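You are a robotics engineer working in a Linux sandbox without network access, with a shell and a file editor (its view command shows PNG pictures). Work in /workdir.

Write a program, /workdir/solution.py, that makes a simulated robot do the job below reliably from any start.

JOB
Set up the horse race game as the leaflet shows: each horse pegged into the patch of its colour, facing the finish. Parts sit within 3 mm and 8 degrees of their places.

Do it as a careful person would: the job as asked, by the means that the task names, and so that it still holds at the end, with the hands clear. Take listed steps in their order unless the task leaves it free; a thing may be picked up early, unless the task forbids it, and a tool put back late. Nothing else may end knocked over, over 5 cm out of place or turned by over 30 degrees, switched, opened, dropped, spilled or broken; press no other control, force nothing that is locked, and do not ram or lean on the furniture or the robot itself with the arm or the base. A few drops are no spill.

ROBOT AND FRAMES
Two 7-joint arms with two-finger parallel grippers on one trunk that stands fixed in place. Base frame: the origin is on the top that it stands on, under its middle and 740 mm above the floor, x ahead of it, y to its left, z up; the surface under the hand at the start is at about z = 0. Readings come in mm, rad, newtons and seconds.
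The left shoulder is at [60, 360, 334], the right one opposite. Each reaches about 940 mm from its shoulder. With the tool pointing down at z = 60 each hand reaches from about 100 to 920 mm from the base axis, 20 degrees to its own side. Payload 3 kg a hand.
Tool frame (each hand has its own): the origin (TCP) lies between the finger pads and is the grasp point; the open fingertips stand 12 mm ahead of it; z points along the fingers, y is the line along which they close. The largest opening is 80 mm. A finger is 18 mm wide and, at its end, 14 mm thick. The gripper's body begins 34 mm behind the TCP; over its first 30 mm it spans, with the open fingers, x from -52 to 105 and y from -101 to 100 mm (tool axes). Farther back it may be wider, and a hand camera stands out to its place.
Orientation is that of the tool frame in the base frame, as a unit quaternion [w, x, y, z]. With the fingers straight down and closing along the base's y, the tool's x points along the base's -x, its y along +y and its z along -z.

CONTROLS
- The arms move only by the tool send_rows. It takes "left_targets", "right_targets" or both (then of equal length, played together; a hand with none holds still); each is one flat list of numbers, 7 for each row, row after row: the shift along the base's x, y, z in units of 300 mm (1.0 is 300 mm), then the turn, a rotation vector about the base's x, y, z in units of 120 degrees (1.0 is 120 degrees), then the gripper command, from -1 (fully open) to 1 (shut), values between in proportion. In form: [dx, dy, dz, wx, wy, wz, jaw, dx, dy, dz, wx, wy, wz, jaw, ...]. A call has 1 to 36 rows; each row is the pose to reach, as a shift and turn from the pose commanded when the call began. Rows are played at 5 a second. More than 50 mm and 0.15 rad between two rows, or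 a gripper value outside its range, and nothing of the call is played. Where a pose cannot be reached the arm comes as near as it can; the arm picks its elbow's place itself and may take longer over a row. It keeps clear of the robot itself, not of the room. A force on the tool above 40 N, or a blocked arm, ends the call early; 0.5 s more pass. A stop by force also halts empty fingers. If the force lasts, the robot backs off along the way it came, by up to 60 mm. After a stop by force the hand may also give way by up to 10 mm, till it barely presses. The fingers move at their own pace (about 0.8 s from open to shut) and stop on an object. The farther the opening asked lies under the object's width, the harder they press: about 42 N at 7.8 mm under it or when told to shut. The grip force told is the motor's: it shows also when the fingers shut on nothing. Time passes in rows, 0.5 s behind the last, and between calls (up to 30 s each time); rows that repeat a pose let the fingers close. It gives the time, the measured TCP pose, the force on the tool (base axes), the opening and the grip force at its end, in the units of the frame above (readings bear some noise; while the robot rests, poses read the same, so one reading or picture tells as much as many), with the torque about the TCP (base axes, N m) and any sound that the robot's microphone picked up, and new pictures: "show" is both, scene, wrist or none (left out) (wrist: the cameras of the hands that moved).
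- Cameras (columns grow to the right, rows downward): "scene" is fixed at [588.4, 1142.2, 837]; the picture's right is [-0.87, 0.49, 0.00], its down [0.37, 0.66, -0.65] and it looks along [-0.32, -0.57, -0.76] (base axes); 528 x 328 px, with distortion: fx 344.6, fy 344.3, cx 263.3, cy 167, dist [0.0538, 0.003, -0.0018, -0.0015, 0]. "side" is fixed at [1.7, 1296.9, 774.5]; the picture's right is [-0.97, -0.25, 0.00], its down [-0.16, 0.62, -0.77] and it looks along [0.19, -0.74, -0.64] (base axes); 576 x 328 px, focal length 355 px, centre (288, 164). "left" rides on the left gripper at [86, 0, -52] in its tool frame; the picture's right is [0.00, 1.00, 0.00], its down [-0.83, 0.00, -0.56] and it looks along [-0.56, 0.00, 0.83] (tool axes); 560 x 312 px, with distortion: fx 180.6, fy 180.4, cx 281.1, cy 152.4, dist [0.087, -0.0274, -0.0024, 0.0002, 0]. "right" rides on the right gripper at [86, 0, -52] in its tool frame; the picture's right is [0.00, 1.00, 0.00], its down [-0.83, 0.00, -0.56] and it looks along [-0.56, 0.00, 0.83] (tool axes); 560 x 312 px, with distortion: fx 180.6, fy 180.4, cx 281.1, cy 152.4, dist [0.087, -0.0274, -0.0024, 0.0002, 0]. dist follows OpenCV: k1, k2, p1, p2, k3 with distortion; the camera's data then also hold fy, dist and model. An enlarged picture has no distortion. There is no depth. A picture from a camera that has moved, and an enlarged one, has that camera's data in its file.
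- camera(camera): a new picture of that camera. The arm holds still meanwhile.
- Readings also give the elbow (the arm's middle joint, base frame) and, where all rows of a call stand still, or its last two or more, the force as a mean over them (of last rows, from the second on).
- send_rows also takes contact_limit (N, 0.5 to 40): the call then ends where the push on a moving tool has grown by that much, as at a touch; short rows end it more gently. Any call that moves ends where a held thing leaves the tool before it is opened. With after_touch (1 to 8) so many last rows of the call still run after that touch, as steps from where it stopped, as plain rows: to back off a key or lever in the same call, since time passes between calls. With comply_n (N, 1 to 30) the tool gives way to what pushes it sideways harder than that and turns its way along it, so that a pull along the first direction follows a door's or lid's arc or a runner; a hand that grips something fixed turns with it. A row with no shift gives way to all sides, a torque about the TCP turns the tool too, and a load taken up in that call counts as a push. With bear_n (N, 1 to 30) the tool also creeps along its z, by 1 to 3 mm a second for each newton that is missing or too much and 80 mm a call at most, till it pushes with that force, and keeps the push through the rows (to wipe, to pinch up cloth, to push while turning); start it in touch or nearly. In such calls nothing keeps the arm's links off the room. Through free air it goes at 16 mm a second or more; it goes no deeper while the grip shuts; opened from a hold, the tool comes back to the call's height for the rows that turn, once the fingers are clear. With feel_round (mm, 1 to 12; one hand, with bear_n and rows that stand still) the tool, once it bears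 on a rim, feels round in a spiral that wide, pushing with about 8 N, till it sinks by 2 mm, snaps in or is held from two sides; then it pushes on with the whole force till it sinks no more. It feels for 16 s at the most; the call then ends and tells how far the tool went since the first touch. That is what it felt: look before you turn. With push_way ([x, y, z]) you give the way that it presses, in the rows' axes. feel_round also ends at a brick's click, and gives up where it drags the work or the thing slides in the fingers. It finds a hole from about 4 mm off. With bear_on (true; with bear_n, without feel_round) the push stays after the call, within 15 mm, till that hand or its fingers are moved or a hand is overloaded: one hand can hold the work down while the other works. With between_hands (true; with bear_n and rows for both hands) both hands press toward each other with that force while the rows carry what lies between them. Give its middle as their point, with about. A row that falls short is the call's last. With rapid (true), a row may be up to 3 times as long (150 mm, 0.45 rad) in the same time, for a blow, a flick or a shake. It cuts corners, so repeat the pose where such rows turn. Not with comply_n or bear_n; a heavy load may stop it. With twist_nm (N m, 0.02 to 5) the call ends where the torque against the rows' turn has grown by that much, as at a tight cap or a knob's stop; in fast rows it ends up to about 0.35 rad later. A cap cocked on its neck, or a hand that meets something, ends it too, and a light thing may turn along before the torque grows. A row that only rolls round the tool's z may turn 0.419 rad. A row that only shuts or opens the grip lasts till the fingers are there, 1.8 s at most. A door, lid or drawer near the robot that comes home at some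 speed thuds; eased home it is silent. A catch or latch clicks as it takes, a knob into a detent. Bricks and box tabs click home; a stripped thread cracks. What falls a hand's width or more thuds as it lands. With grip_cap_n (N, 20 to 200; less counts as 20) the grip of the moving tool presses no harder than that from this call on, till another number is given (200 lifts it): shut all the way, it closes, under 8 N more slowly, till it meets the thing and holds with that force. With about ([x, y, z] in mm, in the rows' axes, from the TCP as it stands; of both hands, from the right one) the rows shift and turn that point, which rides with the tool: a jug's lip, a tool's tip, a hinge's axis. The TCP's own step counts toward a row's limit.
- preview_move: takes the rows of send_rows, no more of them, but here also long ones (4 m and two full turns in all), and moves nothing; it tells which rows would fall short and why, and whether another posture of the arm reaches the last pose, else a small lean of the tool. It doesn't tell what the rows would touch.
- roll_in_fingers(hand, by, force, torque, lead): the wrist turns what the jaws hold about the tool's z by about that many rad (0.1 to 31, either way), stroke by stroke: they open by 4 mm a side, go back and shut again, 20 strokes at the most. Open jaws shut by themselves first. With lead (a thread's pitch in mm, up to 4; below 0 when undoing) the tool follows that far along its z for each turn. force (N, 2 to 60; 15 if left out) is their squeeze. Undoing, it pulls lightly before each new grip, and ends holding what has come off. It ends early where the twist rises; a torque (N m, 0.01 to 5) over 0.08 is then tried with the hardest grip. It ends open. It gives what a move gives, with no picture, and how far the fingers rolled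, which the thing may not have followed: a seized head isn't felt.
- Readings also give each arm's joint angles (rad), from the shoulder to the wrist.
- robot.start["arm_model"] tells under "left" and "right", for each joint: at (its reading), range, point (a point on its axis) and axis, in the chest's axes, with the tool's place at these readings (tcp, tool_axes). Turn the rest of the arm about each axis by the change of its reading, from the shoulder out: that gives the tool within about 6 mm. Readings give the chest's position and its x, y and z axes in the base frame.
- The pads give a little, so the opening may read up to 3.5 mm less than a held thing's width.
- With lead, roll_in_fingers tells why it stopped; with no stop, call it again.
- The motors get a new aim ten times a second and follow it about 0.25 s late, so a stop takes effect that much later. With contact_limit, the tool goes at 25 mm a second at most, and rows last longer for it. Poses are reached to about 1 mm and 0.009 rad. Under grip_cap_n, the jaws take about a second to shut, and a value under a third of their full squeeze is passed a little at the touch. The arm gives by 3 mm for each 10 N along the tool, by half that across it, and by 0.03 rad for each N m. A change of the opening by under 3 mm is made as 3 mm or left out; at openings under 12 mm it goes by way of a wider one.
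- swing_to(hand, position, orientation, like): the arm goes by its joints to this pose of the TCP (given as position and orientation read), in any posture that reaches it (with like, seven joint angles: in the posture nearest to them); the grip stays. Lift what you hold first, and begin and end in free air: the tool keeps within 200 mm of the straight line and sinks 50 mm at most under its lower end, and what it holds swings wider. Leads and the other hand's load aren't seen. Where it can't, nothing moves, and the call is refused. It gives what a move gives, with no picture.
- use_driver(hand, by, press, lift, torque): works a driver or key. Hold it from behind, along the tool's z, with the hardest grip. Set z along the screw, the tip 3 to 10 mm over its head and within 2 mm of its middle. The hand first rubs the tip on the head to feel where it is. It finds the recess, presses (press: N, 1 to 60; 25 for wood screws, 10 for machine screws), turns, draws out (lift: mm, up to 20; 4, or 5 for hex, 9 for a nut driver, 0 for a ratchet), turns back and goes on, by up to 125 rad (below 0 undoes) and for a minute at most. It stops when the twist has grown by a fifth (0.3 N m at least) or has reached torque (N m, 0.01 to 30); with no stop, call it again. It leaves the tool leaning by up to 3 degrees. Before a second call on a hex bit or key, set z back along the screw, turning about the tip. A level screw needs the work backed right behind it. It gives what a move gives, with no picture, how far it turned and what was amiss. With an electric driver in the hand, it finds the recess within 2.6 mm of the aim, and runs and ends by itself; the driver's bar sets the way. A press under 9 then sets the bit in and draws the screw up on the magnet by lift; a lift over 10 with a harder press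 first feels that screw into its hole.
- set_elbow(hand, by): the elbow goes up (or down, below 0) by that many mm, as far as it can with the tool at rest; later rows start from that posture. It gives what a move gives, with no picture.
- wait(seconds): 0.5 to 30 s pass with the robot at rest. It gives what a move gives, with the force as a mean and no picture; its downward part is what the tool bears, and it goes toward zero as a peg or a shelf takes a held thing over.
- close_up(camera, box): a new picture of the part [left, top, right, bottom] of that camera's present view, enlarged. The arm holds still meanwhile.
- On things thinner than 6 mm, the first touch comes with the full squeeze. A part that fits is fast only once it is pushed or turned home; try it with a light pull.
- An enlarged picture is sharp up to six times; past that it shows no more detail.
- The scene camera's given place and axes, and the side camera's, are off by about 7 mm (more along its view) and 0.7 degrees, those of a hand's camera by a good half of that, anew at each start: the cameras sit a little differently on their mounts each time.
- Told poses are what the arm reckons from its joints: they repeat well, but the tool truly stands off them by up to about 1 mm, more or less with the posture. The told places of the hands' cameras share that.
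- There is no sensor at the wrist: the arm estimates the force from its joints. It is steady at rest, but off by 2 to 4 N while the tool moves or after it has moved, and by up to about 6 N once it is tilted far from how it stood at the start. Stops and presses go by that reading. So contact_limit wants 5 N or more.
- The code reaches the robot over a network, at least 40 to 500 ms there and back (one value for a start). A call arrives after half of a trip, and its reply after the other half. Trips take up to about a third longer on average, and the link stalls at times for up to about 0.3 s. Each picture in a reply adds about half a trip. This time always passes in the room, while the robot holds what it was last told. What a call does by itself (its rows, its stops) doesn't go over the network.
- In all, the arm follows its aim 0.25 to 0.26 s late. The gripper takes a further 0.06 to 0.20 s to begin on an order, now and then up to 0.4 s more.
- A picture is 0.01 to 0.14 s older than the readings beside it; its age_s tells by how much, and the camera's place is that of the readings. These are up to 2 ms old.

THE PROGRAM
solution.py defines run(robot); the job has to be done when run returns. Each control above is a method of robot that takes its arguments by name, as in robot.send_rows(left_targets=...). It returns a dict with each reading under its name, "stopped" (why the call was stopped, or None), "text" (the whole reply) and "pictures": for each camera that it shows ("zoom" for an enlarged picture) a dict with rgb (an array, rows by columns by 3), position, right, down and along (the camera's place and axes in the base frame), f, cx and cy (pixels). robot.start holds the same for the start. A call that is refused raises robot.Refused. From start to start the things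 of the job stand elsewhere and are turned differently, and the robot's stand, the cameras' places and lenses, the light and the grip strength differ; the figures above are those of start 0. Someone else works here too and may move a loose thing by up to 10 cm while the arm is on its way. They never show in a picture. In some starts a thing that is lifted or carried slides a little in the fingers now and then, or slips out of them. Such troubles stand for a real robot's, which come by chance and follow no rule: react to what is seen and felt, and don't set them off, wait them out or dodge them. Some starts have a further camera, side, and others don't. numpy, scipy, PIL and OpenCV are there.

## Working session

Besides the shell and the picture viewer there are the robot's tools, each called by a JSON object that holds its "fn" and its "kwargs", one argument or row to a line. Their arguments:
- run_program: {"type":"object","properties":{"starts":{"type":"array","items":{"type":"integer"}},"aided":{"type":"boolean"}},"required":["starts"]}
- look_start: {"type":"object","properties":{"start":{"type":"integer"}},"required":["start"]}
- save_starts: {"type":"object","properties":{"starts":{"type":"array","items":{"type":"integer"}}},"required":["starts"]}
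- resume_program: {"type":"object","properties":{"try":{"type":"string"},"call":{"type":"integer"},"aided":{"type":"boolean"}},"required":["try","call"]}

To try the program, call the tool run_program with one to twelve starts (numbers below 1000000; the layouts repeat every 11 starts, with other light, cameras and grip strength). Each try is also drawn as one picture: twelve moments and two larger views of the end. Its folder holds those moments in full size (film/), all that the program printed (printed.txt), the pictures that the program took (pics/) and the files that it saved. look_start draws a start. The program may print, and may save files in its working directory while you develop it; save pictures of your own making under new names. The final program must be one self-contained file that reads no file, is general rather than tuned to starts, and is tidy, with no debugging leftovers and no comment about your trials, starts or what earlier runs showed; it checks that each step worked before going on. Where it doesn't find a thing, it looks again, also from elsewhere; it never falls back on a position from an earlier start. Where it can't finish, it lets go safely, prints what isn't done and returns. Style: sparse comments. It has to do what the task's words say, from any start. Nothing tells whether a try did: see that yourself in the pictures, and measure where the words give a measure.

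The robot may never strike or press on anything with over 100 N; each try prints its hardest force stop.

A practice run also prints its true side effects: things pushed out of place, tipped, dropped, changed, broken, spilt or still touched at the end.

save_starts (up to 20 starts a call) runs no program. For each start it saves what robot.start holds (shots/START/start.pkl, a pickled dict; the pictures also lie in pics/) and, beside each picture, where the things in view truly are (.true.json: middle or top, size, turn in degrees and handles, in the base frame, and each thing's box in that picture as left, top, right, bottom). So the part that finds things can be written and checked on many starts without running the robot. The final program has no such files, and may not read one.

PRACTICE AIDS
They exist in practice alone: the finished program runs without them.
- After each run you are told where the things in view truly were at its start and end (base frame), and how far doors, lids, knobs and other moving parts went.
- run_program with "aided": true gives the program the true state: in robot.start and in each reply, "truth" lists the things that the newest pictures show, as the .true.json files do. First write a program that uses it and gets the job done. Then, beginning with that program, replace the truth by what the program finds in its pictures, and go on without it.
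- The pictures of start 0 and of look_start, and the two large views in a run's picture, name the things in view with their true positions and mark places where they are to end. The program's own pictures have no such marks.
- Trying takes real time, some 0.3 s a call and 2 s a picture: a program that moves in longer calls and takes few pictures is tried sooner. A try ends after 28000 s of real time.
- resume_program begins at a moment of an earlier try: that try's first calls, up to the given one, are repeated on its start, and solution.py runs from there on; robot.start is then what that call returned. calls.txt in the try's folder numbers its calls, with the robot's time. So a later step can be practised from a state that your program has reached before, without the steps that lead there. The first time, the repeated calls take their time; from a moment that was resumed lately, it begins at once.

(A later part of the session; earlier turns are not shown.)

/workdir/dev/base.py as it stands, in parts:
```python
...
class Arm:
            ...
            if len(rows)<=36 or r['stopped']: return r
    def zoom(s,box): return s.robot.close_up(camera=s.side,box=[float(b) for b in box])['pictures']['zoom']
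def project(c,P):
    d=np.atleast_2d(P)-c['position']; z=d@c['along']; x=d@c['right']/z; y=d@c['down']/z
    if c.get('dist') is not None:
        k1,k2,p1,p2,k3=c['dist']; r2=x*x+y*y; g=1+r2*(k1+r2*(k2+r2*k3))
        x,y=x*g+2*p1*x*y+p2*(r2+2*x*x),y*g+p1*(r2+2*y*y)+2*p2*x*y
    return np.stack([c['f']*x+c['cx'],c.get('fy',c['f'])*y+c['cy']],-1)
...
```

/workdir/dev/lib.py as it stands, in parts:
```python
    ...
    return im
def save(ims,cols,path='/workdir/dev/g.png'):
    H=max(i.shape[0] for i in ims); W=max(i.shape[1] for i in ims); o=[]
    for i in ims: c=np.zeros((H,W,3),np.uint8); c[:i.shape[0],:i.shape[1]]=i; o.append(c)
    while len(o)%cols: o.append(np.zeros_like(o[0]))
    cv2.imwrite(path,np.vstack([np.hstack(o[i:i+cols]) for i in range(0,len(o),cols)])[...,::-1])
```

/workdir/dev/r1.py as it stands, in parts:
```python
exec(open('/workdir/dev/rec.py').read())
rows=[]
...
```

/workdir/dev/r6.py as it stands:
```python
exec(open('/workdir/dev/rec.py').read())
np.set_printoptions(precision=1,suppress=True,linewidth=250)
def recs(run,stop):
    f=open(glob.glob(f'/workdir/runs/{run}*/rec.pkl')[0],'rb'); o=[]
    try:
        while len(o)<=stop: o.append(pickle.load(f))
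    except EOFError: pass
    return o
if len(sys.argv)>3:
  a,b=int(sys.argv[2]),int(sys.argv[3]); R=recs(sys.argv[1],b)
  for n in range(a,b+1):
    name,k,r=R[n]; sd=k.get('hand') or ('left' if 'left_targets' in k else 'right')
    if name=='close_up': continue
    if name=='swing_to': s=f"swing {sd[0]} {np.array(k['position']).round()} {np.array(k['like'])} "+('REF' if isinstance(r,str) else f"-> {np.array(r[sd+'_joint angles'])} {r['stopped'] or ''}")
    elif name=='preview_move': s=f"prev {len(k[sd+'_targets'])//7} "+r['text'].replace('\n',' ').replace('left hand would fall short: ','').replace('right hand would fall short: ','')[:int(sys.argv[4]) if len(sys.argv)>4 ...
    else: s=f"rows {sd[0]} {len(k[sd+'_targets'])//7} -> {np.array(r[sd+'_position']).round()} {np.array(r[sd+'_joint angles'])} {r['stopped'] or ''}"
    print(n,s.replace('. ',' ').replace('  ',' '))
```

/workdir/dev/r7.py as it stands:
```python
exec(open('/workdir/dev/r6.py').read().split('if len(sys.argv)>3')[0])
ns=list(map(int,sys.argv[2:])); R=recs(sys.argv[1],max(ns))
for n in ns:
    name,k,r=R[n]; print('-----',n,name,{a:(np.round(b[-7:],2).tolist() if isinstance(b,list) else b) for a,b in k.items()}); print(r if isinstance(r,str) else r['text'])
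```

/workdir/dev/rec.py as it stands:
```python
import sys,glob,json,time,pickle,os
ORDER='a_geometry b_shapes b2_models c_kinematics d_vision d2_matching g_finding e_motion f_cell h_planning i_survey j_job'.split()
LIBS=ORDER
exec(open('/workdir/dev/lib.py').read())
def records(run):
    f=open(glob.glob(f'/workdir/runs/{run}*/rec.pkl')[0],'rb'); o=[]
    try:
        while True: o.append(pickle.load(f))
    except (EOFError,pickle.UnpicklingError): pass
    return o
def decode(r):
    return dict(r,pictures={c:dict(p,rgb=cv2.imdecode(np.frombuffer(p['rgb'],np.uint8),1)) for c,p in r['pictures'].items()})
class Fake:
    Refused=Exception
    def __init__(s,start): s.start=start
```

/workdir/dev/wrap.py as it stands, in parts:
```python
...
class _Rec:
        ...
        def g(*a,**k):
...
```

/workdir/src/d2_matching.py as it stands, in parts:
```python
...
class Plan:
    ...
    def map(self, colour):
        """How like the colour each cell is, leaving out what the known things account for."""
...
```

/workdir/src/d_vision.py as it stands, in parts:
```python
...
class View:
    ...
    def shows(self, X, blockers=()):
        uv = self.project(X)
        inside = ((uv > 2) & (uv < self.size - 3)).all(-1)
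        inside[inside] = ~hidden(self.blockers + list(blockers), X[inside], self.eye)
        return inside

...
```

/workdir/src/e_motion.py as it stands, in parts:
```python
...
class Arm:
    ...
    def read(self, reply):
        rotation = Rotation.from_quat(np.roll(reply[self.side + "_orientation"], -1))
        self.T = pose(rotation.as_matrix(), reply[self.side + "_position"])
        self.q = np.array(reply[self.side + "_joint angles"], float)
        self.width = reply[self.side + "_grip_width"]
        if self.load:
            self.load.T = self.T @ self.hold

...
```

{"fn": "run_program", "kwargs": {
  "starts": [771,776,780]
}}

```text
start 771: the program ran to its end; ended at 1521 s after 693 calls; force stops 2, the hardest at 46 N; side effects: none; picture: runs/034_start771/film.png
truly, at the start (base frame, mm): race track board middle [361.0, 276.0, 11.0], turned -90.0 degrees; red horse middle [353.0, 211.0, 28.0], turned 156.0 degrees; blue horse middle [307.0, 754.0, 25.0], turned -60.0 degrees; yellow horse middle [467.0, 573.0, 25.0], turned 84.0 degrees; purple horse middle [162.0, 492.0, 25.0], turned -148.0 degrees; orange horse middle [464.0, 664.0, 25.0], turned 68.0 degrees; black horse middle [393.0, 682.0, 25.0], turned 173.0 degrees; white fence middle [216.0, -4.0, 30.0], turned -92.0 degrees; white fence middle [261.0, -5.0, 30.0], turned -92.0 degrees; white fence middle [123.0, -16.0, 20.0], turned 61.0 degrees; white fence middle [351.0, -9.0, 30.0], turned -92.0 degrees; striped post middle [408.0, 37.0, 58.0], turned -92.0 degrees; striped post middle [406.0, -11.0, 58.0], turned -92.0 degrees; little gold cup middle [547.0, 22.0, 25.0], turned 60.0 degrees; finish beam middle [347.0, -110.0, 13.0], turned -87.0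 degrees; horse block middle [325.0, 580.0, 10.0], turned -90.0 degrees
truly, at the end (base frame, mm): race track board middle [361.0, 276.0, 11.0], turned -90.0 degrees; red horse middle [451.0, 409.0, 37.0], turned -90.0 degrees; blue horse middle [415.0, 345.0, 37.0], turned -90.0 degrees; yellow horse middle [379.0, 408.0, 37.0], turned -90.0 degrees; purple horse middle [172.0, 371.0, 6.0], turned -90.0 degrees; orange horse middle [306.0, 409.0, 37.0], turned -90.0 degrees; black horse middle [271.0, 344.0, 37.0], turned -90.0 degrees; white fence middle [239.0, 381.0, 32.0], turned 90.0 degrees; white fence middle [483.0, 252.0, 32.0], turned -90.0 degrees; white fence middle [239.0, 252.0, 32.0], turned -89.0 degrees; white fence middle [482.0, 381.0, 32.0], turned -90.0 degrees; striped post middle [483.0, 161.0, 60.0], turned -160.0 degrees; striped post middle [239.0, 160.0, 60.0], turned -91.0 degrees; little gold cup middle [379.0, 118.0, 37.0], turned 107.0 degrees; finish beam middle [361.0, 161.0, 110.0], turned 90.0 degrees
Setback: the black horse slipped out
Setback: the black horse slipped out
Setback: the purple horse slipped out
Setback: the left arm was stopped
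Setback: there is no way to bring the purple horse to its place
Setback: there is no way to bring the purple horse to its place
Setback: there is no way to bring the purple horse to its place
Setback: there is no way to bring the purple horse to its place
Setback: there is no way to bring the purple horse to its place
Setback: there is no way to bring the purple horse to its place
Setback: there is no way to bring the purple horse to its place
Setback: there is no way to bring the purple horse to its place
Setback: there is no way to bring the purple horse to its place
Setback: there is no way to bring the purple horse to its place
Setback: there is no way to bring the purple horse to its place
Setback: there is no way to bring the purple horse to its place
Not set up: purple horse

start 776: the program ran to its end; ended at 1494 s after 762 calls; force stops 0; side effects: none; picture: runs/034_start776/film.png
truly, at the start (base frame, mm): race track board middle [325.0, 272.0, 11.0], turned -91.0 degrees; red horse middle [330.0, 749.0, 25.0], turned 58.0 degrees; blue horse middle [512.0, 582.0, 25.0], turned 6.0 degrees; yellow horse middle [218.0, 723.0, 25.0], turned 168.0 degrees; purple horse middle [78.0, 539.0, 25.0], turned 92.0 degrees; orange horse middle [169.0, 498.0, 25.0], turned -139.0 degrees; black horse middle [519.0, 642.0, 25.0], turned 111.0 degrees; white fence middle [72.0, 194.0, 20.0], turned -38.0 degrees; white fence middle [117.0, 28.0, 20.0], turned 41.0 degrees; white fence middle [322.0, -10.0, 30.0], turned -88.0 degrees; white fence middle [367.0, -8.0, 30.0], turned -88.0 degrees; striped post middle [420.0, 42.0, 58.0], turned -88.0 degrees; striped post middle [422.0, -6.0, 58.0], turned -88.0 degrees; little gold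 cup middle [72.0, -72.0, 25.0], turned -29.0 degrees; finish beam middle [466.0, -113.0, 13.0], turned 91.0 degrees; folded green t-shirt middle [-237.0, 920.0, 52.0], turned 0.0 degrees
truly, at the end (base frame, mm): race track board middle [325.0, 272.0, 11.0], turned -91.0 degrees; red horse middle [418.0, 402.0, 37.0], turned -91.0 degrees; blue horse middle [380.0, 339.0, 37.0], turned -91.0 degrees; yellow horse middle [346.0, 403.0, 37.0], turned -91.0 degrees; purple horse middle [309.0, 340.0, 37.0], turned -91.0 degrees; orange horse middle [274.0, 405.0, 37.0], turned -91.0 degrees; black horse middle [409.0, 170.0, 28.0], turned -27.0 degrees; white fence middle [205.0, 378.0, 32.0], turned 89.0 degrees; white fence middle [203.0, 250.0, 32.0], turned -91.0 degrees; white fence middle [447.0, 245.0, 32.0], turned -91.0 degrees; white fence middle [449.0, 373.0, 32.0], turned -92.0 degrees; striped post middle [445.0, 153.0, 60.0], turned 32.0 degrees; striped post middle [201.0, 159.0, 60.0], turned -103.0 degrees; little gold cup middle [340.0, 113.0, 37.0], turned 29.0 degrees; finish beam middle [323.0, 156.0, 110.0], turned -91.0 degrees
Setback: the black horse slipped out
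Setback: the beam is not seen to be down
Setback: there is no way to bring the black horse to its place
Setback: there is no way to bring the black horse to its place
Setback: there is no way to bring the black horse to its place
Setback: there is no way to bring the black horse to its place
Setback: there is no way to bring the black horse to its place
Setback: there is no way to bring the black horse to its place
Setback: there is no way to bring the black horse to its place
Setback: there is no way to bring the black horse to its place
Setback: there is no way to bring the black horse to its place
Not set up: black horse

start 780: the program ran to its end; ended at 778 s after 454 calls; force stops 0; side effects: none; picture: runs/034_start780/film.png
truly, at the start (base frame, mm): race track board middle [318.0, -27.0, 11.0], turned -90.0 degrees; red horse middle [83.0, 177.0, 25.0], turned 109.0 degrees; blue horse middle [475.0, 347.0, 25.0], turned -62.0 degrees; yellow horse middle [135.0, 166.0, 25.0], turned 102.0 degrees; purple horse middle [299.0, 317.0, 35.0], turned -90.0 degrees; orange horse middle [374.0, 231.0, 35.0], turned -90.0 degrees; black horse middle [302.0, 410.0, 25.0], turned 33.0 degrees; white fence middle [225.0, -298.0, 30.0], turned -90.0 degrees; white fence middle [80.0, -191.0, 20.0], turned 100.0 degrees; white fence middle [315.0, -298.0, 30.0], turned -90.0 degrees; white fence middle [577.0, -256.0, 20.0], turned -125.0 degrees; striped post middle [415.0, -250.0, 58.0], turned -90.0 degrees; striped post middle [415.0, -298.0, 58.0], turned -90.0 degrees; little gold cup middle [492.0, -331.0, 11.0], turned 77.0 degrees; finish beam middle [273.0, -408.0, 13.0], turned -94.0 degrees; race game leaflet middle [605.0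, 28.0, 133.0], turned -92.0 degrees
truly, at the end (base frame, mm): race track board middle [318.0, -27.0, 11.0], turned -90.0 degrees; red horse middle [409.0, 104.0, 37.0], turned -90.0 degrees; blue horse middle [372.0, 40.0, 37.0], turned -91.0 degrees; yellow horse middle [337.0, 105.0, 37.0], turned -90.0 degrees; purple horse middle [301.0, 41.0, 37.0], turned -90.0 degrees; orange horse middle [265.0, 105.0, 37.0], turned -90.0 degrees; black horse middle [229.0, 41.0, 37.0], turned -91.0 degrees; white fence middle [196.0, -50.0, 32.0], turned 89.0 degrees; white fence middle [197.0, 78.0, 32.0], turned 90.0 degrees; white fence middle [440.0, -52.0, 32.0], turned 90.0 degrees; white fence middle [441.0, 76.0, 32.0], turned -91.0 degrees; striped post middle [440.0, -144.0, 60.0], turned -119.0 degrees; striped post middle [196.0, -142.0, 60.0], turned -151.0 degrees; little gold cup middle [335.0, -185.0, 37.0], turned -91.0 degrees; finish beam middle [318.0, -143.0, 110.0], turned -91.0 degrees; chocolate ring donut middle [241.0, -644.0, 18.0], turned 169.0 degrees
Setback: the right arm has no way there
Setback: the right arm has no way there
Setback: the right arm has no way there
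Setback: the right arm has no way there
Setback: the right arm has no way there
Setback: the right arm has no way there
Setback: the right arm has no way there
The game is set up.
```

```bash
cd /workdir/runs; sed -n '/===  purple/,/===  fence/p' 034_start771/log.txt | grep -vE "tour|  seat" | cut -c1-230 | head -70
```

```text
 248  505.1  128 ===  purple horse [-68. -18.   0.]
 248  505.1  129  plan purple horse [162.5 490.9  24.7] 6.9 [l c2.3 tilt45 roll0 at[ 7. -0. 27.] w10+14] [l c3.8 tilt45 roll0 at[ 7. -0. 27.] w10+7]
 248  505.1  129   pick
 253  516.3  130   REFUSED swing_to left [156.8 487.4 207.2] it found no way there; nothing moved
 258  522.1  130     fit inspect horse 0.72 [-0.5 -0.6  0.1 -0.1 -0.  -0.3] yaw -148.2 tilt 0.1 
 260  527.5  130    closed True 10.0 10
 261  529.1  130    rows l 3 [156.2 488.1  96.8] F [-2.1  2.3  4. ] w 0.0  the held thing left the tool; the commanded pose 
 261  529.1  130 HALT in pick the purple horse slipped out
 261  529.1  130 HUNT purple horse
 262  531.8  131    SWING STOPPED t: 531.8
left_position: [181.7, 396.6, 99.2]
left_orientation: [-0.418, -0.134, 0.831, -0.342]
left_force: [-2.2, 2.3, 5.3]
left_ft_torque: [0.25, -0.73, 0.48]
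left_grip_width: 0.0
left_finger_force: 27.1
left_joint angles: [0.853, 0.677, -1.211, 2.786, 0.705, 1.585, -0.988]
left_elbow: [263.1, 244.
 262  531.8  131 HALT in hunt the left arm was stopped
 262  531.8  131 HUNT purple horse
 300  574.3  139    search purple horse [(1.0, 182, 460, 6), (1.0, 182, 460, 6), (0.75, 182, 460, 6), (0.58, 181, 462, 6)]
 300  574.3  139 stock; missing [] True
 300  574.3  139  found purple horse [181.9 459.8   6.3] tilt 93 0 
 300  574.3  143  plan purple horse [181.9 459.8   6.3] NO WAY
 300  574.3  143 MAKE ROOM purple horse [181.9 459.8   6.3]
 300  574.3  173 SHOVE purple horse [181.9 459.8   6.3] left tilt 45 [182.4 518.4  17.8] [ -0.  -88.6   0. ]
 304  612.2  173     fit inspect horse 0.65 [-0.9 -0.5 -0.   0.  -0.  -0.1] yaw -73.2 tilt 93.0 
 308  623.2  173   shoved to [181.6 371.    6.3] 
 308  623.2  173 HUNT purple horse
 318  632.2  176    search purple horse [(1.01, 174, 385, 6), (1.01, 174, 385, 6), (0.72, 174, 386, 6), (0.53, 174, 388, 6)]
 318  632.2  176 stock; missing [] True
 318  632.2  176  found purple horse [174.1 385.4   6.3] tilt 93 0 
 318  632.2  181  plan purple horse [174.1 385.4   6.3] NO WAY
 318  632.2  181 MAKE ROOM purple horse [174.1 385.4   6.3]
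 318  632.2  214 SHOVE purple horse [174.1 385.4   6.3] left tilt 45 [186.2 441.3  17.8] [  1.2 -28.7   0. ]
 323  672.5  215     fit inspect horse 0.63 [-0.2 -1.4 -0.4 -0.  -0.   0.1] yaw -85.0 tilt 93.0 
 327  681.1  215   shoved to [175.2 356.1   6.3] 
 327  681.1  215 HUNT purple horse
 340  695.6  220    search purple horse [(1.09, 172, 370, 6), (0.71, 172, 372, 6), (0.55, 173, 369, 6), (0.43, 188, 370, 23)]
 340  695.6  220 stock; missing [] True
 340  695.6  220  found purple horse [172.3 369.9   6.3] tilt 93 0 
 340  695.6  224  plan purple horse [172.3 369.9   6.3] NO WAY
 340  695.6  224 MAKE ROOM purple horse [172.3 369.9   6.3]
 340  695.6  269 HALT in make_room there is no way to bring the purple horse to its place
 340  695.6  269 HUNT purple horse
 348  732.7  272    search purple horse [(1.08, 172, 370, 6), (0.8, 172, 370, 6), (0.78, 173, 371, 6), (0.55, 173, 370, 6)]
 348  732.7  272 stock; missing [] True
 348  732.7  272  found purple horse [172.3 370.    6.3] tilt 93 0 
 348  732.7  277  plan purple horse [172.3 370.    6.3] NO WAY
 348  732.7  277 MAKE ROOM purple horse [172.3 370.    6.3]
 348  732.7  322 HALT in make_room there is no way to bring the purple horse to its place
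 348  732.7  322 HUNT purple horse
 358  768.8  324    search purple horse [(1.08, 172, 370, 6), (0.74, 172, 372, 6), (0.56, 173, 369, 6), (0.43, 188, 370, 23)]
 358  768.8  324 stock; missing [] True
 358  768.8  324  found purple horse [172.3 369.8   6.3] tilt 93 0 
 358  768.8  329  plan purple horse [172.3 369.8   6.3] NO WAY
 358  768.8  329 MAKE ROOM purple horse [172.3 369.8   6.3]
 358  768.8  373 HALT in make_room there is no way to bring the purple horse to its place
 358  768.8  373 ===  fence [-104.  122.    0.]
 600 1311.2  563 ===  purple horse [-68. -18.   0.]
 600 1311.2  569  plan purple horse [172.2 369.9   6.3] NO WAY
 600 1311.2  569 MAKE ROOM purple horse [172.2 369.9   6.3]
 600 1311.2  609 HALT in make_room there is no way to bring the purple horse to its place
 600 1311.2  609 HUNT purple horse
 613 1362.2  612    search purple horse [(0.96, 172, 371, 6), (0.74, 172, 371, 6), (0.51, 172, 369, 6), (0.47, 185, 371, 6), (0.3, 228, 339, 47)]
 613 1362.2  612 stock; missing [] True
 613 1362.2  612  found purple horse [171.9 370.7   6.3] tilt 93 0 
 613 1362.2  618  plan purple horse [171.9 370.7   6.3] NO WAY
 613 1362.2  618 MAKE ROOM purple horse [171.9 370.7   6.3]
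 613 1362.2  620 HALT in make_room there is no way to bring the purple horse to its place
```

```bash
cd /workdir/runs; sed -n '/===  black/,/===  orange/p' 034_start776/log.txt | grep -vE "tour|  seat" | cut -c1-230 | head -60; grep -nE "===|HALT|NO WAY|HUNT|SHOVE|found|INSERT False|MAKE ROOM|SET ASIDE|REVIEW|end" 034_start776/log.txt | cut -c1-150 | sed -n 10,75p
```

```text
 144  212.4   62 ===  black horse [-68. -90.   0.]
 144  212.4   66  plan black horse [518.9 641.2  24.7] 9.6 [l c5.5 tilt46 roll8 at[-0.  3. 25.] w62+16] [l c2.3 tilt45 roll0 at[-0.  3. 25.] w62+7]
 144  212.4   66   pick
 150  225.7   66     fit inspect horse 0.79 [ 2.1 -0.7 -0.  -0.   0.   0.5] yaw 111.0 tilt 0.1 
 152  230.4   66    closed True 61.5 62
 154  231.6   66     gauge 0.57 0.60 0.59 0.60 0.60 0.60 0.44 0.45 n8 0.60  [-0.5  0.  -0.3] [ 1.6 -0.3 -0.6] tilt 7.3 
 154  231.6   66  plan black horse [520.3 639.1  84.4] 2.3 [l c2.3 tilt45 roll1 at[ 0.  3. 25.] w62+7]
 154  231.6   66   place
 157  236.5   67   REFUSED swing_to left [240.5 341.6 107.3] it found no way there; nothing moved
 161  241.3   67     gauge 0.64 0.64 0.64 0.64 0.64 0.64 0.49 0.49 n8 0.64  [-0.5  0.   0. ] [ 1.8  0.2 -0.2] tilt 0.9 
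 161  241.3   67     fit aim board 0.81 [-0.2  0.4 -0.5 -0.  -0.   0. ] yaw -91.4 tilt 0.1 
 162  243.8   67    rows l 3 [240.1 341.7  73.5] F [-1.7  2.8  1. ] w 19.1  the held thing left the tool; the commanded pose 
 163  243.8   70     gauge 0.17 0.23 0.22 0.18 0.23 0.22 0.32 0.30 n68 0.41  [-0.5  0.   0. ] [ 1.8  0.2 -0.2] tilt 0.1 
 163  243.8   70     fit aim board 0.82 [ 0.2 -0.1 -0.4 -0.   0.  -0. ] yaw -91.5 tilt 0.0 
 164  248.7   70 HALT in place the black horse slipped out
 164  248.7   70 HUNT black horse
 173  257.2   79    search black horse [(0.89, 320, 328, 28), (0.64, 320, 329, 28), (0.48, 319, 330, 28), (0.43, 319, 327, 28), (0.37, 183, 508, 25)]
 173  257.2   95    tumbled black horse [(0.79, 321, 329, 29, 93), (0.79, 321, 329, 29, 93), (0.79, 321, 329, 29, 93), (0.79, 321, 329, 29, 93)]
 173  257.2   95 stock; missing [] True
 173  257.2   95  found black horse [320.5 328.5  28.3] tilt 93 0 
 173  257.2  101  plan black horse [320.5 328.5  28.3] 19.2 [r c1.1 tilt3 roll0 at[-0.  8. 22.] w62+14] <meet [472. 206. 252.] w50> <meet [307. 234. 191.] w62> [r c0.9 tilt30 roll0 at[-0.  2. 26.] w62+7]
 173  257.2  101   pick
 180  302.0  102     fit inspect horse 0.73 [-1.   0.2 -0.1  0.   0.1  0.2] yaw -92.9 tilt 92.9 
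 182  306.7  102    closed True 60.9 62
 184  307.8  102     gauge 0.79 0.80 0.79 0.79 0.80 0.79 0.79 0.79 n8 0.80  [ 0.1 -0.   0.2] [ 0.2  0.5 -0.6] tilt 92.6 
 184  307.8  106  plan black horse [320.4 327.7  87.7] 15.5 <meet [472. 206. 252.] w50> <meet [307. 234. 191.] w62> [r c0.9 tilt30 roll0 at[-0.  2. 26.] w62+7]
 184  307.8  106   hand_over
 191  322.4  107     gauge 0.82 0.83 0.82 0.67 0.66 0.82 0.83 0.82 n8 0.83  [ 0.2 -0.   0. ] [ 0.1  0.3 -0.6] tilt 139.5 
 192  322.4  107     fit hand_over horse 0.81 [-0.2 -0.7 -0.4 -0.2  0.1 -0.2] yaw -35.0 tilt 139.3 
 194  328.3  107    closed True 49.0 50
 199  338.8  107     gauge 0.83 0.82 0.82 0.82 0.82 0.82 0.82 0.82 n8 0.83  [-0.1  0.2 -0.5] [0.2 0.2 0.2] tilt 139.1 
 199  338.8  110  plan black horse [478.5 213.8 250.4] 8.7 <meet [306. 234. 192.] w62> [r c0.9 tilt30 roll0 at[-0.  2. 26.] w62+7]
 199  338.8  110   hand_over
 207  356.1  111     gauge 0.86 0.85 0.86 0.85 0.85 0.85 0.85 0.86 n8 0.86  [-0.1  0.3 -0.4] [0.2 0.2 0.2] tilt 96.6 
 208  356.1  111     fit hand_over horse 0.75 [-0.6  0.8  0.5  0.1 -0.   0.6] yaw -33.7 tilt 96.7 
 210  361.8  111    closed True 61.2 62
 215  369.2  111     gauge 0.82 0.82 0.82 0.82 0.82 0.82 0.82 0.82 n8 0.82  [ 0.5 -0.2  0.6] [-0.1  0.2 -0. ] tilt 96.8 
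 215  369.2  111  plan black horse [298.6 213.1 189.3] 0.9 [r c0.9 tilt30 roll-0 at[-0.  3. 26.] w62+7]
 215  369.2  111   place
 221  380.6  113     gauge 0.78 0.77 0.78 0.77 0.77 0.78 0.59 0.78 n8 0.78  [ 0.5 -0.2  0.6] [-0.2  0.1 -0.1] tilt 0.2 
 221  380.6  113     fit aim board 0.85 [-1.3  0.2 -0.2  0.  -0.   0.1] yaw -91.4 tilt 0.0 
 223  383.6  114     gauge 0.81 0.81 0.81 0.81 0.81 0.81 0.59 0.81 n8 0.81  [ 0.6 -0.2  0.6] [-0.1  0.4 -0.1] tilt 0.1 
 223  383.6  114     fit aim board 0.83 [ 0.3 -0.1 -0.1  0.1 -0.   0. ] yaw -91.4 tilt 0.1 
 224  386.2  114    rows r 7 [240.5 343.2  48.3] F [-1.6  0.4  0.7] w 61.2  the force on the tool changed by as much as was a
 225  386.2  114     gauge 0.85 0.57 0.62 0.72 0.77 0.62 0.51 n7 0.85  [ 0.6 -0.2  0.5] [-0.2  0.2 -0. ] tilt 0.2 
 225  386.2  114    INSERT True 0.7 [0.2 0.5 0.7]
 228  388.9  114 ===  orange horse [-132.  -54.    0.]
 497  872.1  228 ===  black horse [-68. -90.   0.]
 497  872.1  228 HUNT black horse
 505  878.4  236    search black horse [(0.68, 380, 339, 37), (0.68, 380, 339, 37), (0.54, 380, 339, 37), (0.35, 215, 389, 45), (0.35, 380, 336, 47)]
 505  878.4  248    tumbled black horse [(0.34, 214, 386, 42, 54), (0.32, 211, 393, 37, 62), (0.31, 212, 389, 40, 64), (0.31, 212, 388, 40, 58)]
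 505  878.4  248 stock; missing ['black horse'] True
 538  918.1  257    search black horse [(0.83, 407, 188, 28), (0.54, 426, -188, 25), (0.53, 244, -163, 25), (0.51, 241, -160, 25), (0.48, 425, -190, 25)]
 538  918.1  273    tumbled black horse [(0.46, 228, -59, 45, 149), (0.45, 228, -59, 44, 148), (0.42, 411, 188, 27, 80), (0.41, 225, -50, 37, 157)]
 538  918.1  273 stock; missing [] True
 538  918.1  273  found black horse [407.  188.2  28.3] tilt 93 0 
 538  918.1  283  plan black horse [407.  188.2  28.3] NO WAY
 538  918.1  283 MAKE ROOM black horse [407.  188.2  28.3]
 538  918.1  347 SHOVE black horse [407.  188.2  28.3] right tilt 15 [408.  241.6  38.9] [ -8.  -27.5   0. ]
 545  962.0  348     fit inspect horse 0.73 [-0.7 -0.6 -0.1  0.1 -0.  -0.1] yaw -51.0 tilt 92.9 
95: 173  257.2   95  found black horse [320.5 328.5  28.3] tilt 93 0 
123: 228  388.9  114 ===  orange horse [-132.  -54.    0.]
139: 250  421.5  117 ===  purple horse [-68. -18.   0.]
155: 272  479.1  145 ===  fence [-104.  122.    0.]
176: 302  536.4  159 ===  fence [ 24. 122.   0.]
194: 328  582.5  167 ===  fence [-104. -122.    0.]
203: 341  622.7  189   REFUSED swing_to left [208.5 430.1 104.8] it found no way there; nothing moved
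212: 352  633.4  191 ===  fence [  24. -122.    0.]
230: 377  682.6  195 ===  cup [158.  18.   0.]
247: 401  723.0  200 ===  post [116. 122.   0.]
263: 420  752.2  208 ===  post [ 116. -122.    0.]
280: 443  792.8  218 ===  beam [116.   0.  75.]
297: 467  833.4  222 HALT in place the beam is not seen to be down
313: 488  860.8  224 REVIEW
336: 497  872.1  228 ===  black horse [-68. -90.   0.]
337: 497  872.1  228 HUNT black horse
349: 538  918.1  273  found black horse [407.  188.2  28.3] tilt 93 0 
350: 538  918.1  283  plan black horse [407.  188.2  28.3] NO WAY
351: 538  918.1  283 MAKE ROOM black horse [407.  188.2  28.3]
352: 538  918.1  347 SHOVE black horse [407.  188.2  28.3] right tilt 15 [408.  241.6  38.9] [ -8.  -27.5   0. ]
355: 549  968.9  348 HUNT black horse
362: 557  974.5  374  found black horse [454.7 -21.4  42.8] tilt 176 3 
369: 565 1017.8  378 HUNT black horse
376: 578 1030.8  410  found black horse [410.2 169.4  28.3] tilt 93 0 
377: 578 1030.8  419  plan black horse [410.2 169.4  28.3] NO WAY
378: 578 1030.8  419 MAKE ROOM black horse [410.2 169.4  28.3]
379: 578 1030.8  472 HALT in make_room there is no way to bring the black horse to its place
380: 578 1030.8  472 HUNT black horse
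387: 588 1064.7  494  found black horse [454.2 -40.4  42.8] tilt 176 3 
394: 592 1094.0  498 HUNT black horse
400: 605 1104.0  504  found black horse [409.8 169.7  28.3] tilt 93 0 
401: 605 1104.0  514  plan black horse [409.8 169.7  28.3] NO WAY
402: 605 1104.0  514 MAKE ROOM black horse [409.8 169.7  28.3]
403: 605 1104.0  568 HALT in make_room there is no way to bring the black horse to its place
404: 605 1104.0  568 HUNT black horse
410: 619 1141.3  572  found black horse [409.6 170.1  28.3] tilt 93 0 
411: 619 1141.3  581  plan black horse [409.6 170.1  28.3] NO WAY
412: 619 1141.3  581 MAKE ROOM black horse [409.6 170.1  28.3]
413: 619 1141.3  634 HALT in make_room there is no way to bring the black horse to its place
414: 619 1141.3  634 REVIEW
430: 626 1175.4  636 ===  black horse [-68. -90.   0.]
431: 626 1175.4  636 HUNT black horse
438: 634 1181.9  659  found black horse [409.6 170.1  28.3] tilt 93 0 
439: 634 1181.9  668  plan black horse [409.6 170.1  28.3] NO WAY
440: 634 1181.9  668 MAKE ROOM black horse [409.6 170.1  28.3]
441: 634 1181.9  722 HALT in make_room there is no way to bring the black horse to its place
442: 634 1181.9  722 HUNT black horse
449: 642 1215.6  743  found black horse [409.7 170.   28.3] tilt 93 0 
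450: 642 1215.6  753  plan black horse [409.7 170.   28.3] NO WAY
451: 642 1215.6  753 MAKE ROOM black horse [409.7 170.   28.3]
452: 642 1215.6  804 HALT in make_room there is no way to bring the black horse to its place
453: 642 1215.6  804 HUNT black horse
460: 650 1249.3  827  found black horse [409.5 170.5  28.3] tilt 93 0 
461: 650 1249.3  837  plan black horse [409.5 170.5  28.3] NO WAY
462: 650 1249.3  837 MAKE ROOM black horse [409.5 170.5  28.3]
463: 650 1249.3  838 HALT in make_room there is no way to bring the black horse to its place
464: 650 1249.3  838 REVIEW
480: 657 1280.2  841 ===  black horse [-68. -90.   0.]
481: 657 1280.2  841 HUNT black horse
488: 665 1286.4  858  found black horse [455.7  37.6  42.8] tilt 176 3 
495: 669 1314.4  862 HUNT black horse
507: 713 1375.0  916  found black horse [409.7 170.   28.3] tilt 93 0 
508: 713 1375.0  925  plan black horse [409.7 170.   28.3] NO WAY
509: 713 1375.0  925 MAKE ROOM black horse [409.7 170.   28.3]
510: 713 1375.0  927 HALT in make_room there is no way to bring the black horse to its place
511: 713 1375.0  927 HUNT black horse
```

View /workdir/runs/034_start776/film.png

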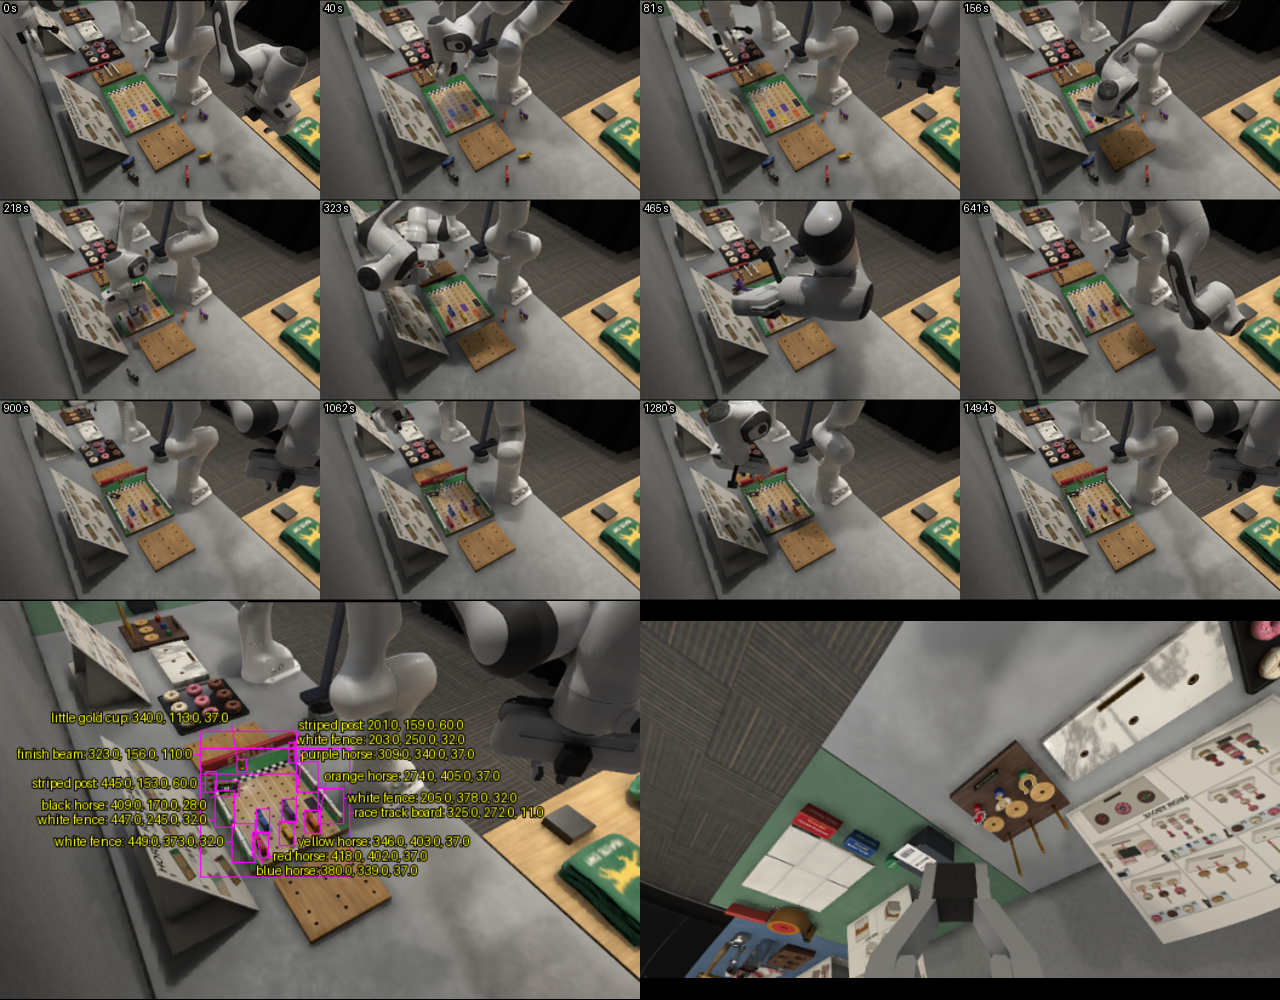

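```bash
cd /workdir/runs; sed -n 118,335p 034_start776/log.txt | grep -vE "tour|gauge|fit aim|fit hand" | cut -c1-220 | head -130; ls 034_start776 034_start776/pics | head -20
```

```text
 224  386.2  114    rows r 7 [240.5 343.2  48.3] F [-1.6  0.4  0.7] w 61.2  the force on the tool changed by as much as was a
 225  386.2  114    INSERT True 0.7 [0.2 0.5 0.7]
 228  388.9  114     seat black horse True True 0.84 0.58 0.44 0.40 
 228  388.9  114 ===  orange horse [-132.  -54.    0.]
 228  388.9  115  plan orange horse [169.2 497.8  24.7] 5.4 [l c2.1 tilt45 roll-0 at[-10.  -0.  23.] w10+14] [l c2.8 tilt45 roll0 at[-10.  -0.  23.] w10+7]
 228  388.9  115   pick
 236  405.8  116     fit inspect horse 0.71 [ 0.7 -0.2  0.1  0.   0.  -0.1] yaw -139.4 tilt 0.0 
 238  410.1  116    closed True 9.9 10
 240  411.2  116  plan orange horse [169.2 498.5  84.4] 2.8 [l c2.8 tilt45 roll0 at[-10.   0.  23.] w11+7]
 240  411.2  116   place
 246  419.1  117    rows l 7 [274.5 415.7  44. ] F [-1.   2.7  1.4] w 9.9  the force on the tool changed by as much as was a
 247  419.1  117    INSERT True -0.2 [ 0.2  0.4 -0.4]
 250  421.5  117     seat orange horse True True 0.78 0.67 0.55 0.66 
 250  421.5  117 ===  purple horse [-68. -18.   0.]
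 250  421.5  117  plan purple horse [ 77.6 538.8  24.7] 5.2 [l c1.0 tilt45 roll0 at[10.  0. 24.] w10+14] [l c3.8 tilt45 roll0 at[10.  0. 24.] w10+7]
 250  421.5  117   pick
 255  430.5  118     fit inspect horse 0.70 [ 1.1  0.1  0.1 -0.  -0.1 -0.4] yaw 92.2 tilt 0.1 
 257  434.8  118    closed True 9.9 10
 259  436.0  118  plan purple horse [ 77.7 539.3  85.7] 3.7 [l c3.7 tilt45 roll-0 at[10. -0. 23.] w11+7]
 259  436.0  118   place
 268  476.7  145    rows l 7 [308.6 330.4  44.6] F [2.2 1.7 0.6] w 9.9  the force on the tool changed by as much as was a
 269  476.7  145    INSERT True 0.3 [0.1 0.2 0.3]
 272  479.1  145     seat purple horse True True 0.81 0.62 0.52 0.68 
 272  479.1  145 ===  fence [-104.  122.    0.]
 272  479.1  151  plan fence [366.5  -7.9  30. ] 6.1 [r c0.0 tilt0 roll0 at[-48.   0.  30.] w10+14] [r c3.9 tilt8 roll-8 at[-48.   0.  30.] w10+7]
 272  479.1  151   pick
 282  507.3  154     fit inspect fence 0.73 [ 0.6 -0.2  0.2  0.1  0.  -0.1] yaw -87.7 tilt 0.1 
 284  512.3  154    closed True 9.6 10
 286  513.5  154  plan fence [367.   -7.9  89.2] 3.7 [r c3.7 tilt8 roll-8 at[-48.   0.  30.] w11+7]
 286  513.5  154   place
 291  522.0  157  plan fence [449.4 371.2  89.2] 3.7 [r c3.7 tilt9 roll-8 at[-48.   0.  30.] w11+7]
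 291  522.0  157   place
 297  528.3  158    rows r 7 [445.  326.8  61.1] F [-0.1  1.  -0.1] w 9.6  the force on the tool changed by as much as was a
 298  533.9  158    rows r 2 [443.7 325.8  53.9] F [-0.1  2.6  0.7] w 9.6  it sank and bears again, or is held from two side
 299  533.9  158    INSERT True 2.9 [-1.1 -0.5  2.4]
 302  536.4  159     seat fence True True 0.73 0.53 0.57 0.55 
 302  536.4  159 ===  fence [ 24. 122.   0.]
 302  536.4  163  plan fence [321.6  -9.8  30. ] 5.0 [l c0.2 tilt15 roll0 at[25.  0. 29.] w8+14] [l c4.2 tilt17 roll8 at[25.  0. 29.] w8+7]
 302  536.4  163   pick
 312  559.4  165     fit inspect fence 0.77 [ 1.  -1.   0.2  0.   0.  -0.1] yaw -87.7 tilt 0.0 
 312  559.4  165     fit inspect fence 0.11 [ 1.4 -2.4 -0.  -0.  -0.  -2.1] yaw -89.7 tilt 0.0 
 314  563.8  165    closed True 7.5 8
 316  565.1  166  plan fence [322.6 -10.6  89.6] 3.8 [l c3.8 tilt17 roll9 at[25. -0. 30.] w8+7]
 316  565.1  166   place
 323  575.2  167    rows l 7 [442.6 219.2  60.5] F [-0.4  0.6 -0.1] w 7.5  the force on the tool changed by as much as was a
 324  579.5  167    rows l 2 [441.  219.2  54.6] F [-1.1  1.7  1.9] w 7.5  it sank and bears again, or is held from two side
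 325  579.5  167    INSERT True 3.6 [-1.  -0.6  3.6]
 328  582.5  167     seat fence True True 0.75 0.56 0.67 0.55 
 328  582.5  167 ===  fence [-104. -122.    0.]
 328  582.5  176  plan fence [ 71.5 194.1  20. ] 8.4 [l c1.1 tilt45 roll-0 at[51.  0. 22.] w10+14] [l c5.5 tilt45 roll0 at[51.  0. 22.] w10+7]
 328  582.5  185  plan fence [116.6  28.5  20. ] 11.1 [l c3.7 tilt45 roll4 at[54.  0. 25.] w10+15] [l c4.8 tilt45 roll0 at[54.  0. 25.] w10+7]
 328  582.5  185   pick
 332  604.0  185     fit inspect fence 0.75 [ 0.6 -0.8 -0.3  0.  -0.  -0.3] yaw -38.5 tilt 0.1 
 334  608.5  185    closed True 9.9 10
 336  609.7  186  plan fence [ 71.1 194.1  78.5] 5.3 [l c5.3 tilt45 roll-0 at[51. -0. 23.] w11+7]
 336  609.7  186   place
 341  622.7  189   REFUSED swing_to left [208.5 430.1 104.8] it found no way there; nothing moved
 348  630.9  190    rows l 7 [206.8 429.9  43.4] F [-1.9  3.2  1.6] w 9.9  the force on the tool changed by as much as was a
 349  630.9  190    INSERT True -0.1 [-0.2 -0.2 -0.1]
 352  633.4  191     seat fence True True 0.71 0.50 0.66 0.58 
 352  633.4  191 ===  fence [  24. -122.    0.]
 352  633.4  192  plan fence [116.6  28.5  20. ] 1.1 [r c0.7 tilt15 roll-0 at[-24.   0.  19.] w8+14] [r c0.4 tilt15 roll0 at[-24.   0.  19.] w8+7]
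 352  633.4  192   pick
 361  652.6  193     fit inspect fence 0.62 [-0.1  0.4  0.1  0.  -0.  -0.1] yaw 41.1 tilt 0.2 
 363  656.9  193    closed True 8.1 8
 365  658.0  194  plan fence [117.   28.4  81. ] 0.4 [r c0.4 tilt15 roll0 at[-24.   0.  19.] w9+7]
 365  658.0  194   place
 372  669.1  195    rows r 7 [202.8 227.3  49.9] F [-0.6  0.1  1.6] w 8.1  the force on the tool changed by as much as was a
 373  679.4  195    rows r 2 [202.4 226.5  40.2] F [-1.8 -0.3 -0.9] w 8.1  it sank and bears again, or is held from two side
 373  679.4  195    SOUND heard: thud
 374  679.4  195    INSERT True -0.4 [-0.3 -1.4 -0.6]
 377  682.6  195     seat fence True True 0.65 0.51 0.59 0.54 
 377  682.6  195 ===  cup [158.  18.   0.]
 377  682.6  198  plan cup [ 71.3 -72.2  25. ] 1.9 [l c1.1 tilt30 roll-0 at[-2.  0. 36.] w26+14] [l c0.5 tilt30 roll0 at[-2.  0. 36.] w26+7]
 377  682.6  198   pick
 386  703.8  199     fit inspect cup 0.73 [ 0.9 -0.1 -0.1 -0.1  0.1 -0. ] yaw -0.0 tilt 0.2 
 386  703.8  199     fit inspect cup 0.18 [ 2.   1.1 -0.  -0.   0.  -3.2] yaw -74.7 tilt 87.1 
 388  708.7  199    closed True 24.6 25.6
 390  709.9  199  plan cup [ 69.9 -71.8  86.1] 0.4 [l c0.4 tilt30 roll1 at[-2. -0. 35.] w26+7]
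 390  709.9  199   place
 397  720.1  200    rows l 7 [341.2 111.3  57.7] F [-0.8  2.7  1.8] w 24.6  the force on the tool changed by as much as was a
 398  720.1  200    INSERT True 0.6 [-0.  -0.5  0.5]
 401  723.0  200     seat cup True True 0.76 0.22 
 401  723.0  200 ===  post [116. 122.   0.]
 401  723.0  207  plan post [420.4  41.8  60. ] 0.1 [l c0.0 tilt0 roll0 at[-0.  0. 57.] w14+14] [l c0.0 tilt0 roll0 at[-0.  0. 57.] w14+7]
 401  723.0  207   pick
 406  735.0  207     fit inspect post 0.73 [ 0.   0.3 -0.7 -0.2 -0.  -0. ] yaw 0.0 tilt 0.3 
 408  739.0  207    closed True 13.9 14
 410  740.2  207  plan post [419.2  41.6 118.1] 0.0 [l c0.0 tilt0 roll-0 at[-0. -0. 58.] w15+7]
 410  740.2  207   place
 416  749.3  208    rows l 7 [444.9 153.1  80.3] F [-1.6  2.6  1.9] w 13.9  the force on the tool changed by as much as was a
 417  749.3  208    INSERT True 0.2 [-0.5  0.2  0.2]
 420  752.2  208     seat post True True 0.77 0.63 
 420  752.2  208 ===  post [ 116. -122.    0.]
 420  752.2  217  plan post [420.8  -4.9  57.9] 0.1 [r c0.0 tilt0 roll0 at[-0.  0. 57.] w14+14] [r c0.1 tilt0 roll0 at[-0.  0. 57.] w14+7]
 420  752.2  217   pick
 427  774.1  217     fit inspect post 0.70 [ 0.6 -0.4 -0.4  0.1  0.2 -0. ] yaw 0.0 tilt 0.3 
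 429  778.4  217    closed True 13.9 14
 431  779.6  217  plan post [420.7  -6.8 117.4] 0.1 [r c0.1 tilt0 roll-0 at[-1.  0. 57.] w15+7]
 431  779.6  217   place
 438  787.7  218    rows r 7 [200.6 158.6  87. ] F [ 1.1 -0.1  0.8] w 13.9  the force on the tool changed by as much as was a
 439  790.4  218    rows r 2 [200.7 158.3  77.5] F [-0.7  0.   0.7] w 13.9  it sank and bears again, or is held from two side
 440  790.4  218    INSERT True -1.0 [-0.2  0.  -1. ]
 443  792.8  218     seat post True True 0.71 0.50 
 443  792.8  218 ===  beam [116.   0.  75.]
 443  792.8  219  plan beam [ 463.5 -111.7   13. ] 1.0 [l c0.2 tilt0 roll-0 at[-55.   0.  18.] w16+14] [l c0.0 tilt0 roll0 at[-55.   0.  18.] w16+7]
 443  792.8  219   pick
 451  810.9  220     fit inspect beam 0.74 [ 4.6 -2.3 -0.9 -0.   0.1 -0.3] yaw 1.0 tilt 0.1 
 452  814.4  220    rows l 4 [ 412.6 -114.8   21.4] F [-0.3  5.   2. ] w 29.9  the force on the tool changed by as much as was a
 454  816.6  220    closed True 15.7 16
 456  817.8  220  plan beam [ 467.2 -113.8   71.5] 0.0 [l c0.0 tilt0 roll-0 at[-54.  -0.  24.] w17+7]
 456  817.8  220   place
 463  830.2  222    rows l 7 [376.4 154.9 119.8] F [-2.5  2.2  2.2] w 15.7  the force on the tool changed by as much as was a
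 464  830.2  222    INSERT True -0.4 [ 0.2  0.5 -1.2]
 467  833.4  222     seat beam True False 0.70 0.60 0.74 0.77 
 467  833.4  222 HALT in place the beam is not seen to be down
 467  833.4  222  plan beam [322.5 156.5 112.5] 0.7 [r c0.1 tilt2 roll-0 at[-55.   0.  14.] w16+14] [r c0.1 tilt0 roll0 at[-55.   0.  14.] w16+7]
 467  833.4  222   pick
 474  846.0  223     fit inspect beam 0.75 [ 0.1  0.4 -0.8  0.   0.2  0.1] yaw -1.3 tilt 1.3 
 476  850.3  223    closed True 15.9 16
 478  851.6  223  plan beam [322.1 156.3 169.9] 0.1 [r c0.1 tilt1 roll0 at[-55.   0.  17.] w17+7]
 478  851.6  223   place
 484  858.4  224    rows r 7 [377.8 154.8 113.8] F [-0.9  1.3  0.2] w 15.9  the force on the tool changed by as much as was a
 485  858.4  224    INSERT True -0.0 [ 0.2  0.1 -0.3]
 488  860.8  224     seat beam True True 0.89 0.57 0.75 0.73 
 488  860.8  224 REVIEW
 493  863.4  225     fit review board 0.81 [-0.9 -0.2  0.   0.   0.   0. ] yaw -91.2 tilt 0.0 
 493  863.4  225     seat yellow horse True True 0.67 0.31 0.33 0.31 
 493  863.4  225     seat blue horse True True 0.74 0.20 0.38 0.26 
 493  863.4  225     seat red horse True True 0.73 0.39 0.38 0.33 
034_start776:
calls.txt
film
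film.png
log.txt
pics
printed.txt
rec.pkl
snap.pkl
solution.py

034_start776/pics:
000_left.json
000_left.png
000_right.json
000_right.png
000_scene.json
000_scene.png
000_side.json
000_side.png
```

```bash
cd /workdir; cat > dev/u2.py <<'E'
exec(open('/workdir/dev/rec.py').read())
R=records(sys.argv[1]); a,b=int(sys.argv[2]),int(sys.argv[3]); P=np.array([float(x) for x in sys.argv[4:7]]); ims=[]
for n in range(a,b):
    name,k,r=R[n]
    if name!='close_up': continue
    p=decode(r)['pictures']['zoom']; v=View(p)
    if v.shows(P[None])[0]:
        u=v.project(P); rr=int(80*v.f/np.linalg.norm(P-v.eye))
        im=cv2.getRectSubPix(p['rgb'],(2*rr,2*rr),tuple(map(float,u))); im=cv2.resize(im,(240,240),interpolation=cv2.INTER_CUBIC)
        cv2.putText(im,f'{n} {k["camera"][0]}',(3,15),0,.5,(255,255,0),1); ims.append(im)
print(len(ims)); ims=ims[-15:]
while len(ims)%5: ims.append(ims[0]*0)
cv2.imwrite('/workdir/dev/g.png',np.vstack([np.hstack(ims[i:i+5]) for i in range(0,len(ims),5)])[...,::-1])
E
python3 dev/u2.py 034_start776 226 402 236 341 37; python3 dev/r7.py 034_start776 372 373 | grep -vE "left_|chest"
```

```text
21
----- 372 send_rows {'right_targets': [0.0, -0.0, -0.07, -0.0, 0.0, 0.0, 1.0], 'contact_limit': 6}
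t: 669.1
right_position: [202.8, 227.3, 49.9]
right_orientation: [0.096, -0.692, 0.709, 0.091]
right_force: [-0.6, 0.1, 1.6]
right_ft_torque: [-0.03, 0.14, 0.11]
right_grip_width: 8.1
right_finger_force: 21.3
right_joint angles: [1.203, 0.592, 0.117, 2.162, -0.016, 0.133, -0.239]
right_elbow: [139.2, -129.1, 550.9]
right joints allow a turn about the tool's z of: [0.349, -2.094]
stopped in row 5 (right hand): the force on the tool changed by as much as was asked; the commanded pose now lies on the row's line, as far along as the tool got
----- 373 send_rows {'right_targets': [0.0, 0.0, 0.0, 0.0, 0.0, 0.0, 1.0], 'bear_n': 10, 'feel_round': 3, 'push_way': [0, 0, -1]}
t: 679.4
right_position: [202.4, 226.5, 40.2]
right_orientation: [0.091, -0.697, 0.706, 0.09]
right_force: [-1.8, -0.3, -0.9]
right_mean force: [-0.86, -0.73, 6.62]
right_ft_torque: [0.09, -0.1, -0.22]
right_grip_width: 8.1
right_finger_force: 21.3
right_joint angles: [1.192, 0.616, 0.126, 2.154, -0.031, 0.129, -0.241]
right_elbow: [142.9, -124.0, 545.2]
right joints allow a turn about the tool's z of: [0.524, -2.094]
the right tool went since the first touch: [-0.3, -0.9, -1.0]
heard: thud
stopped in row 2 (right hand): it sank and bears again, or is held from two sides; the commanded pose is now the measured one
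```

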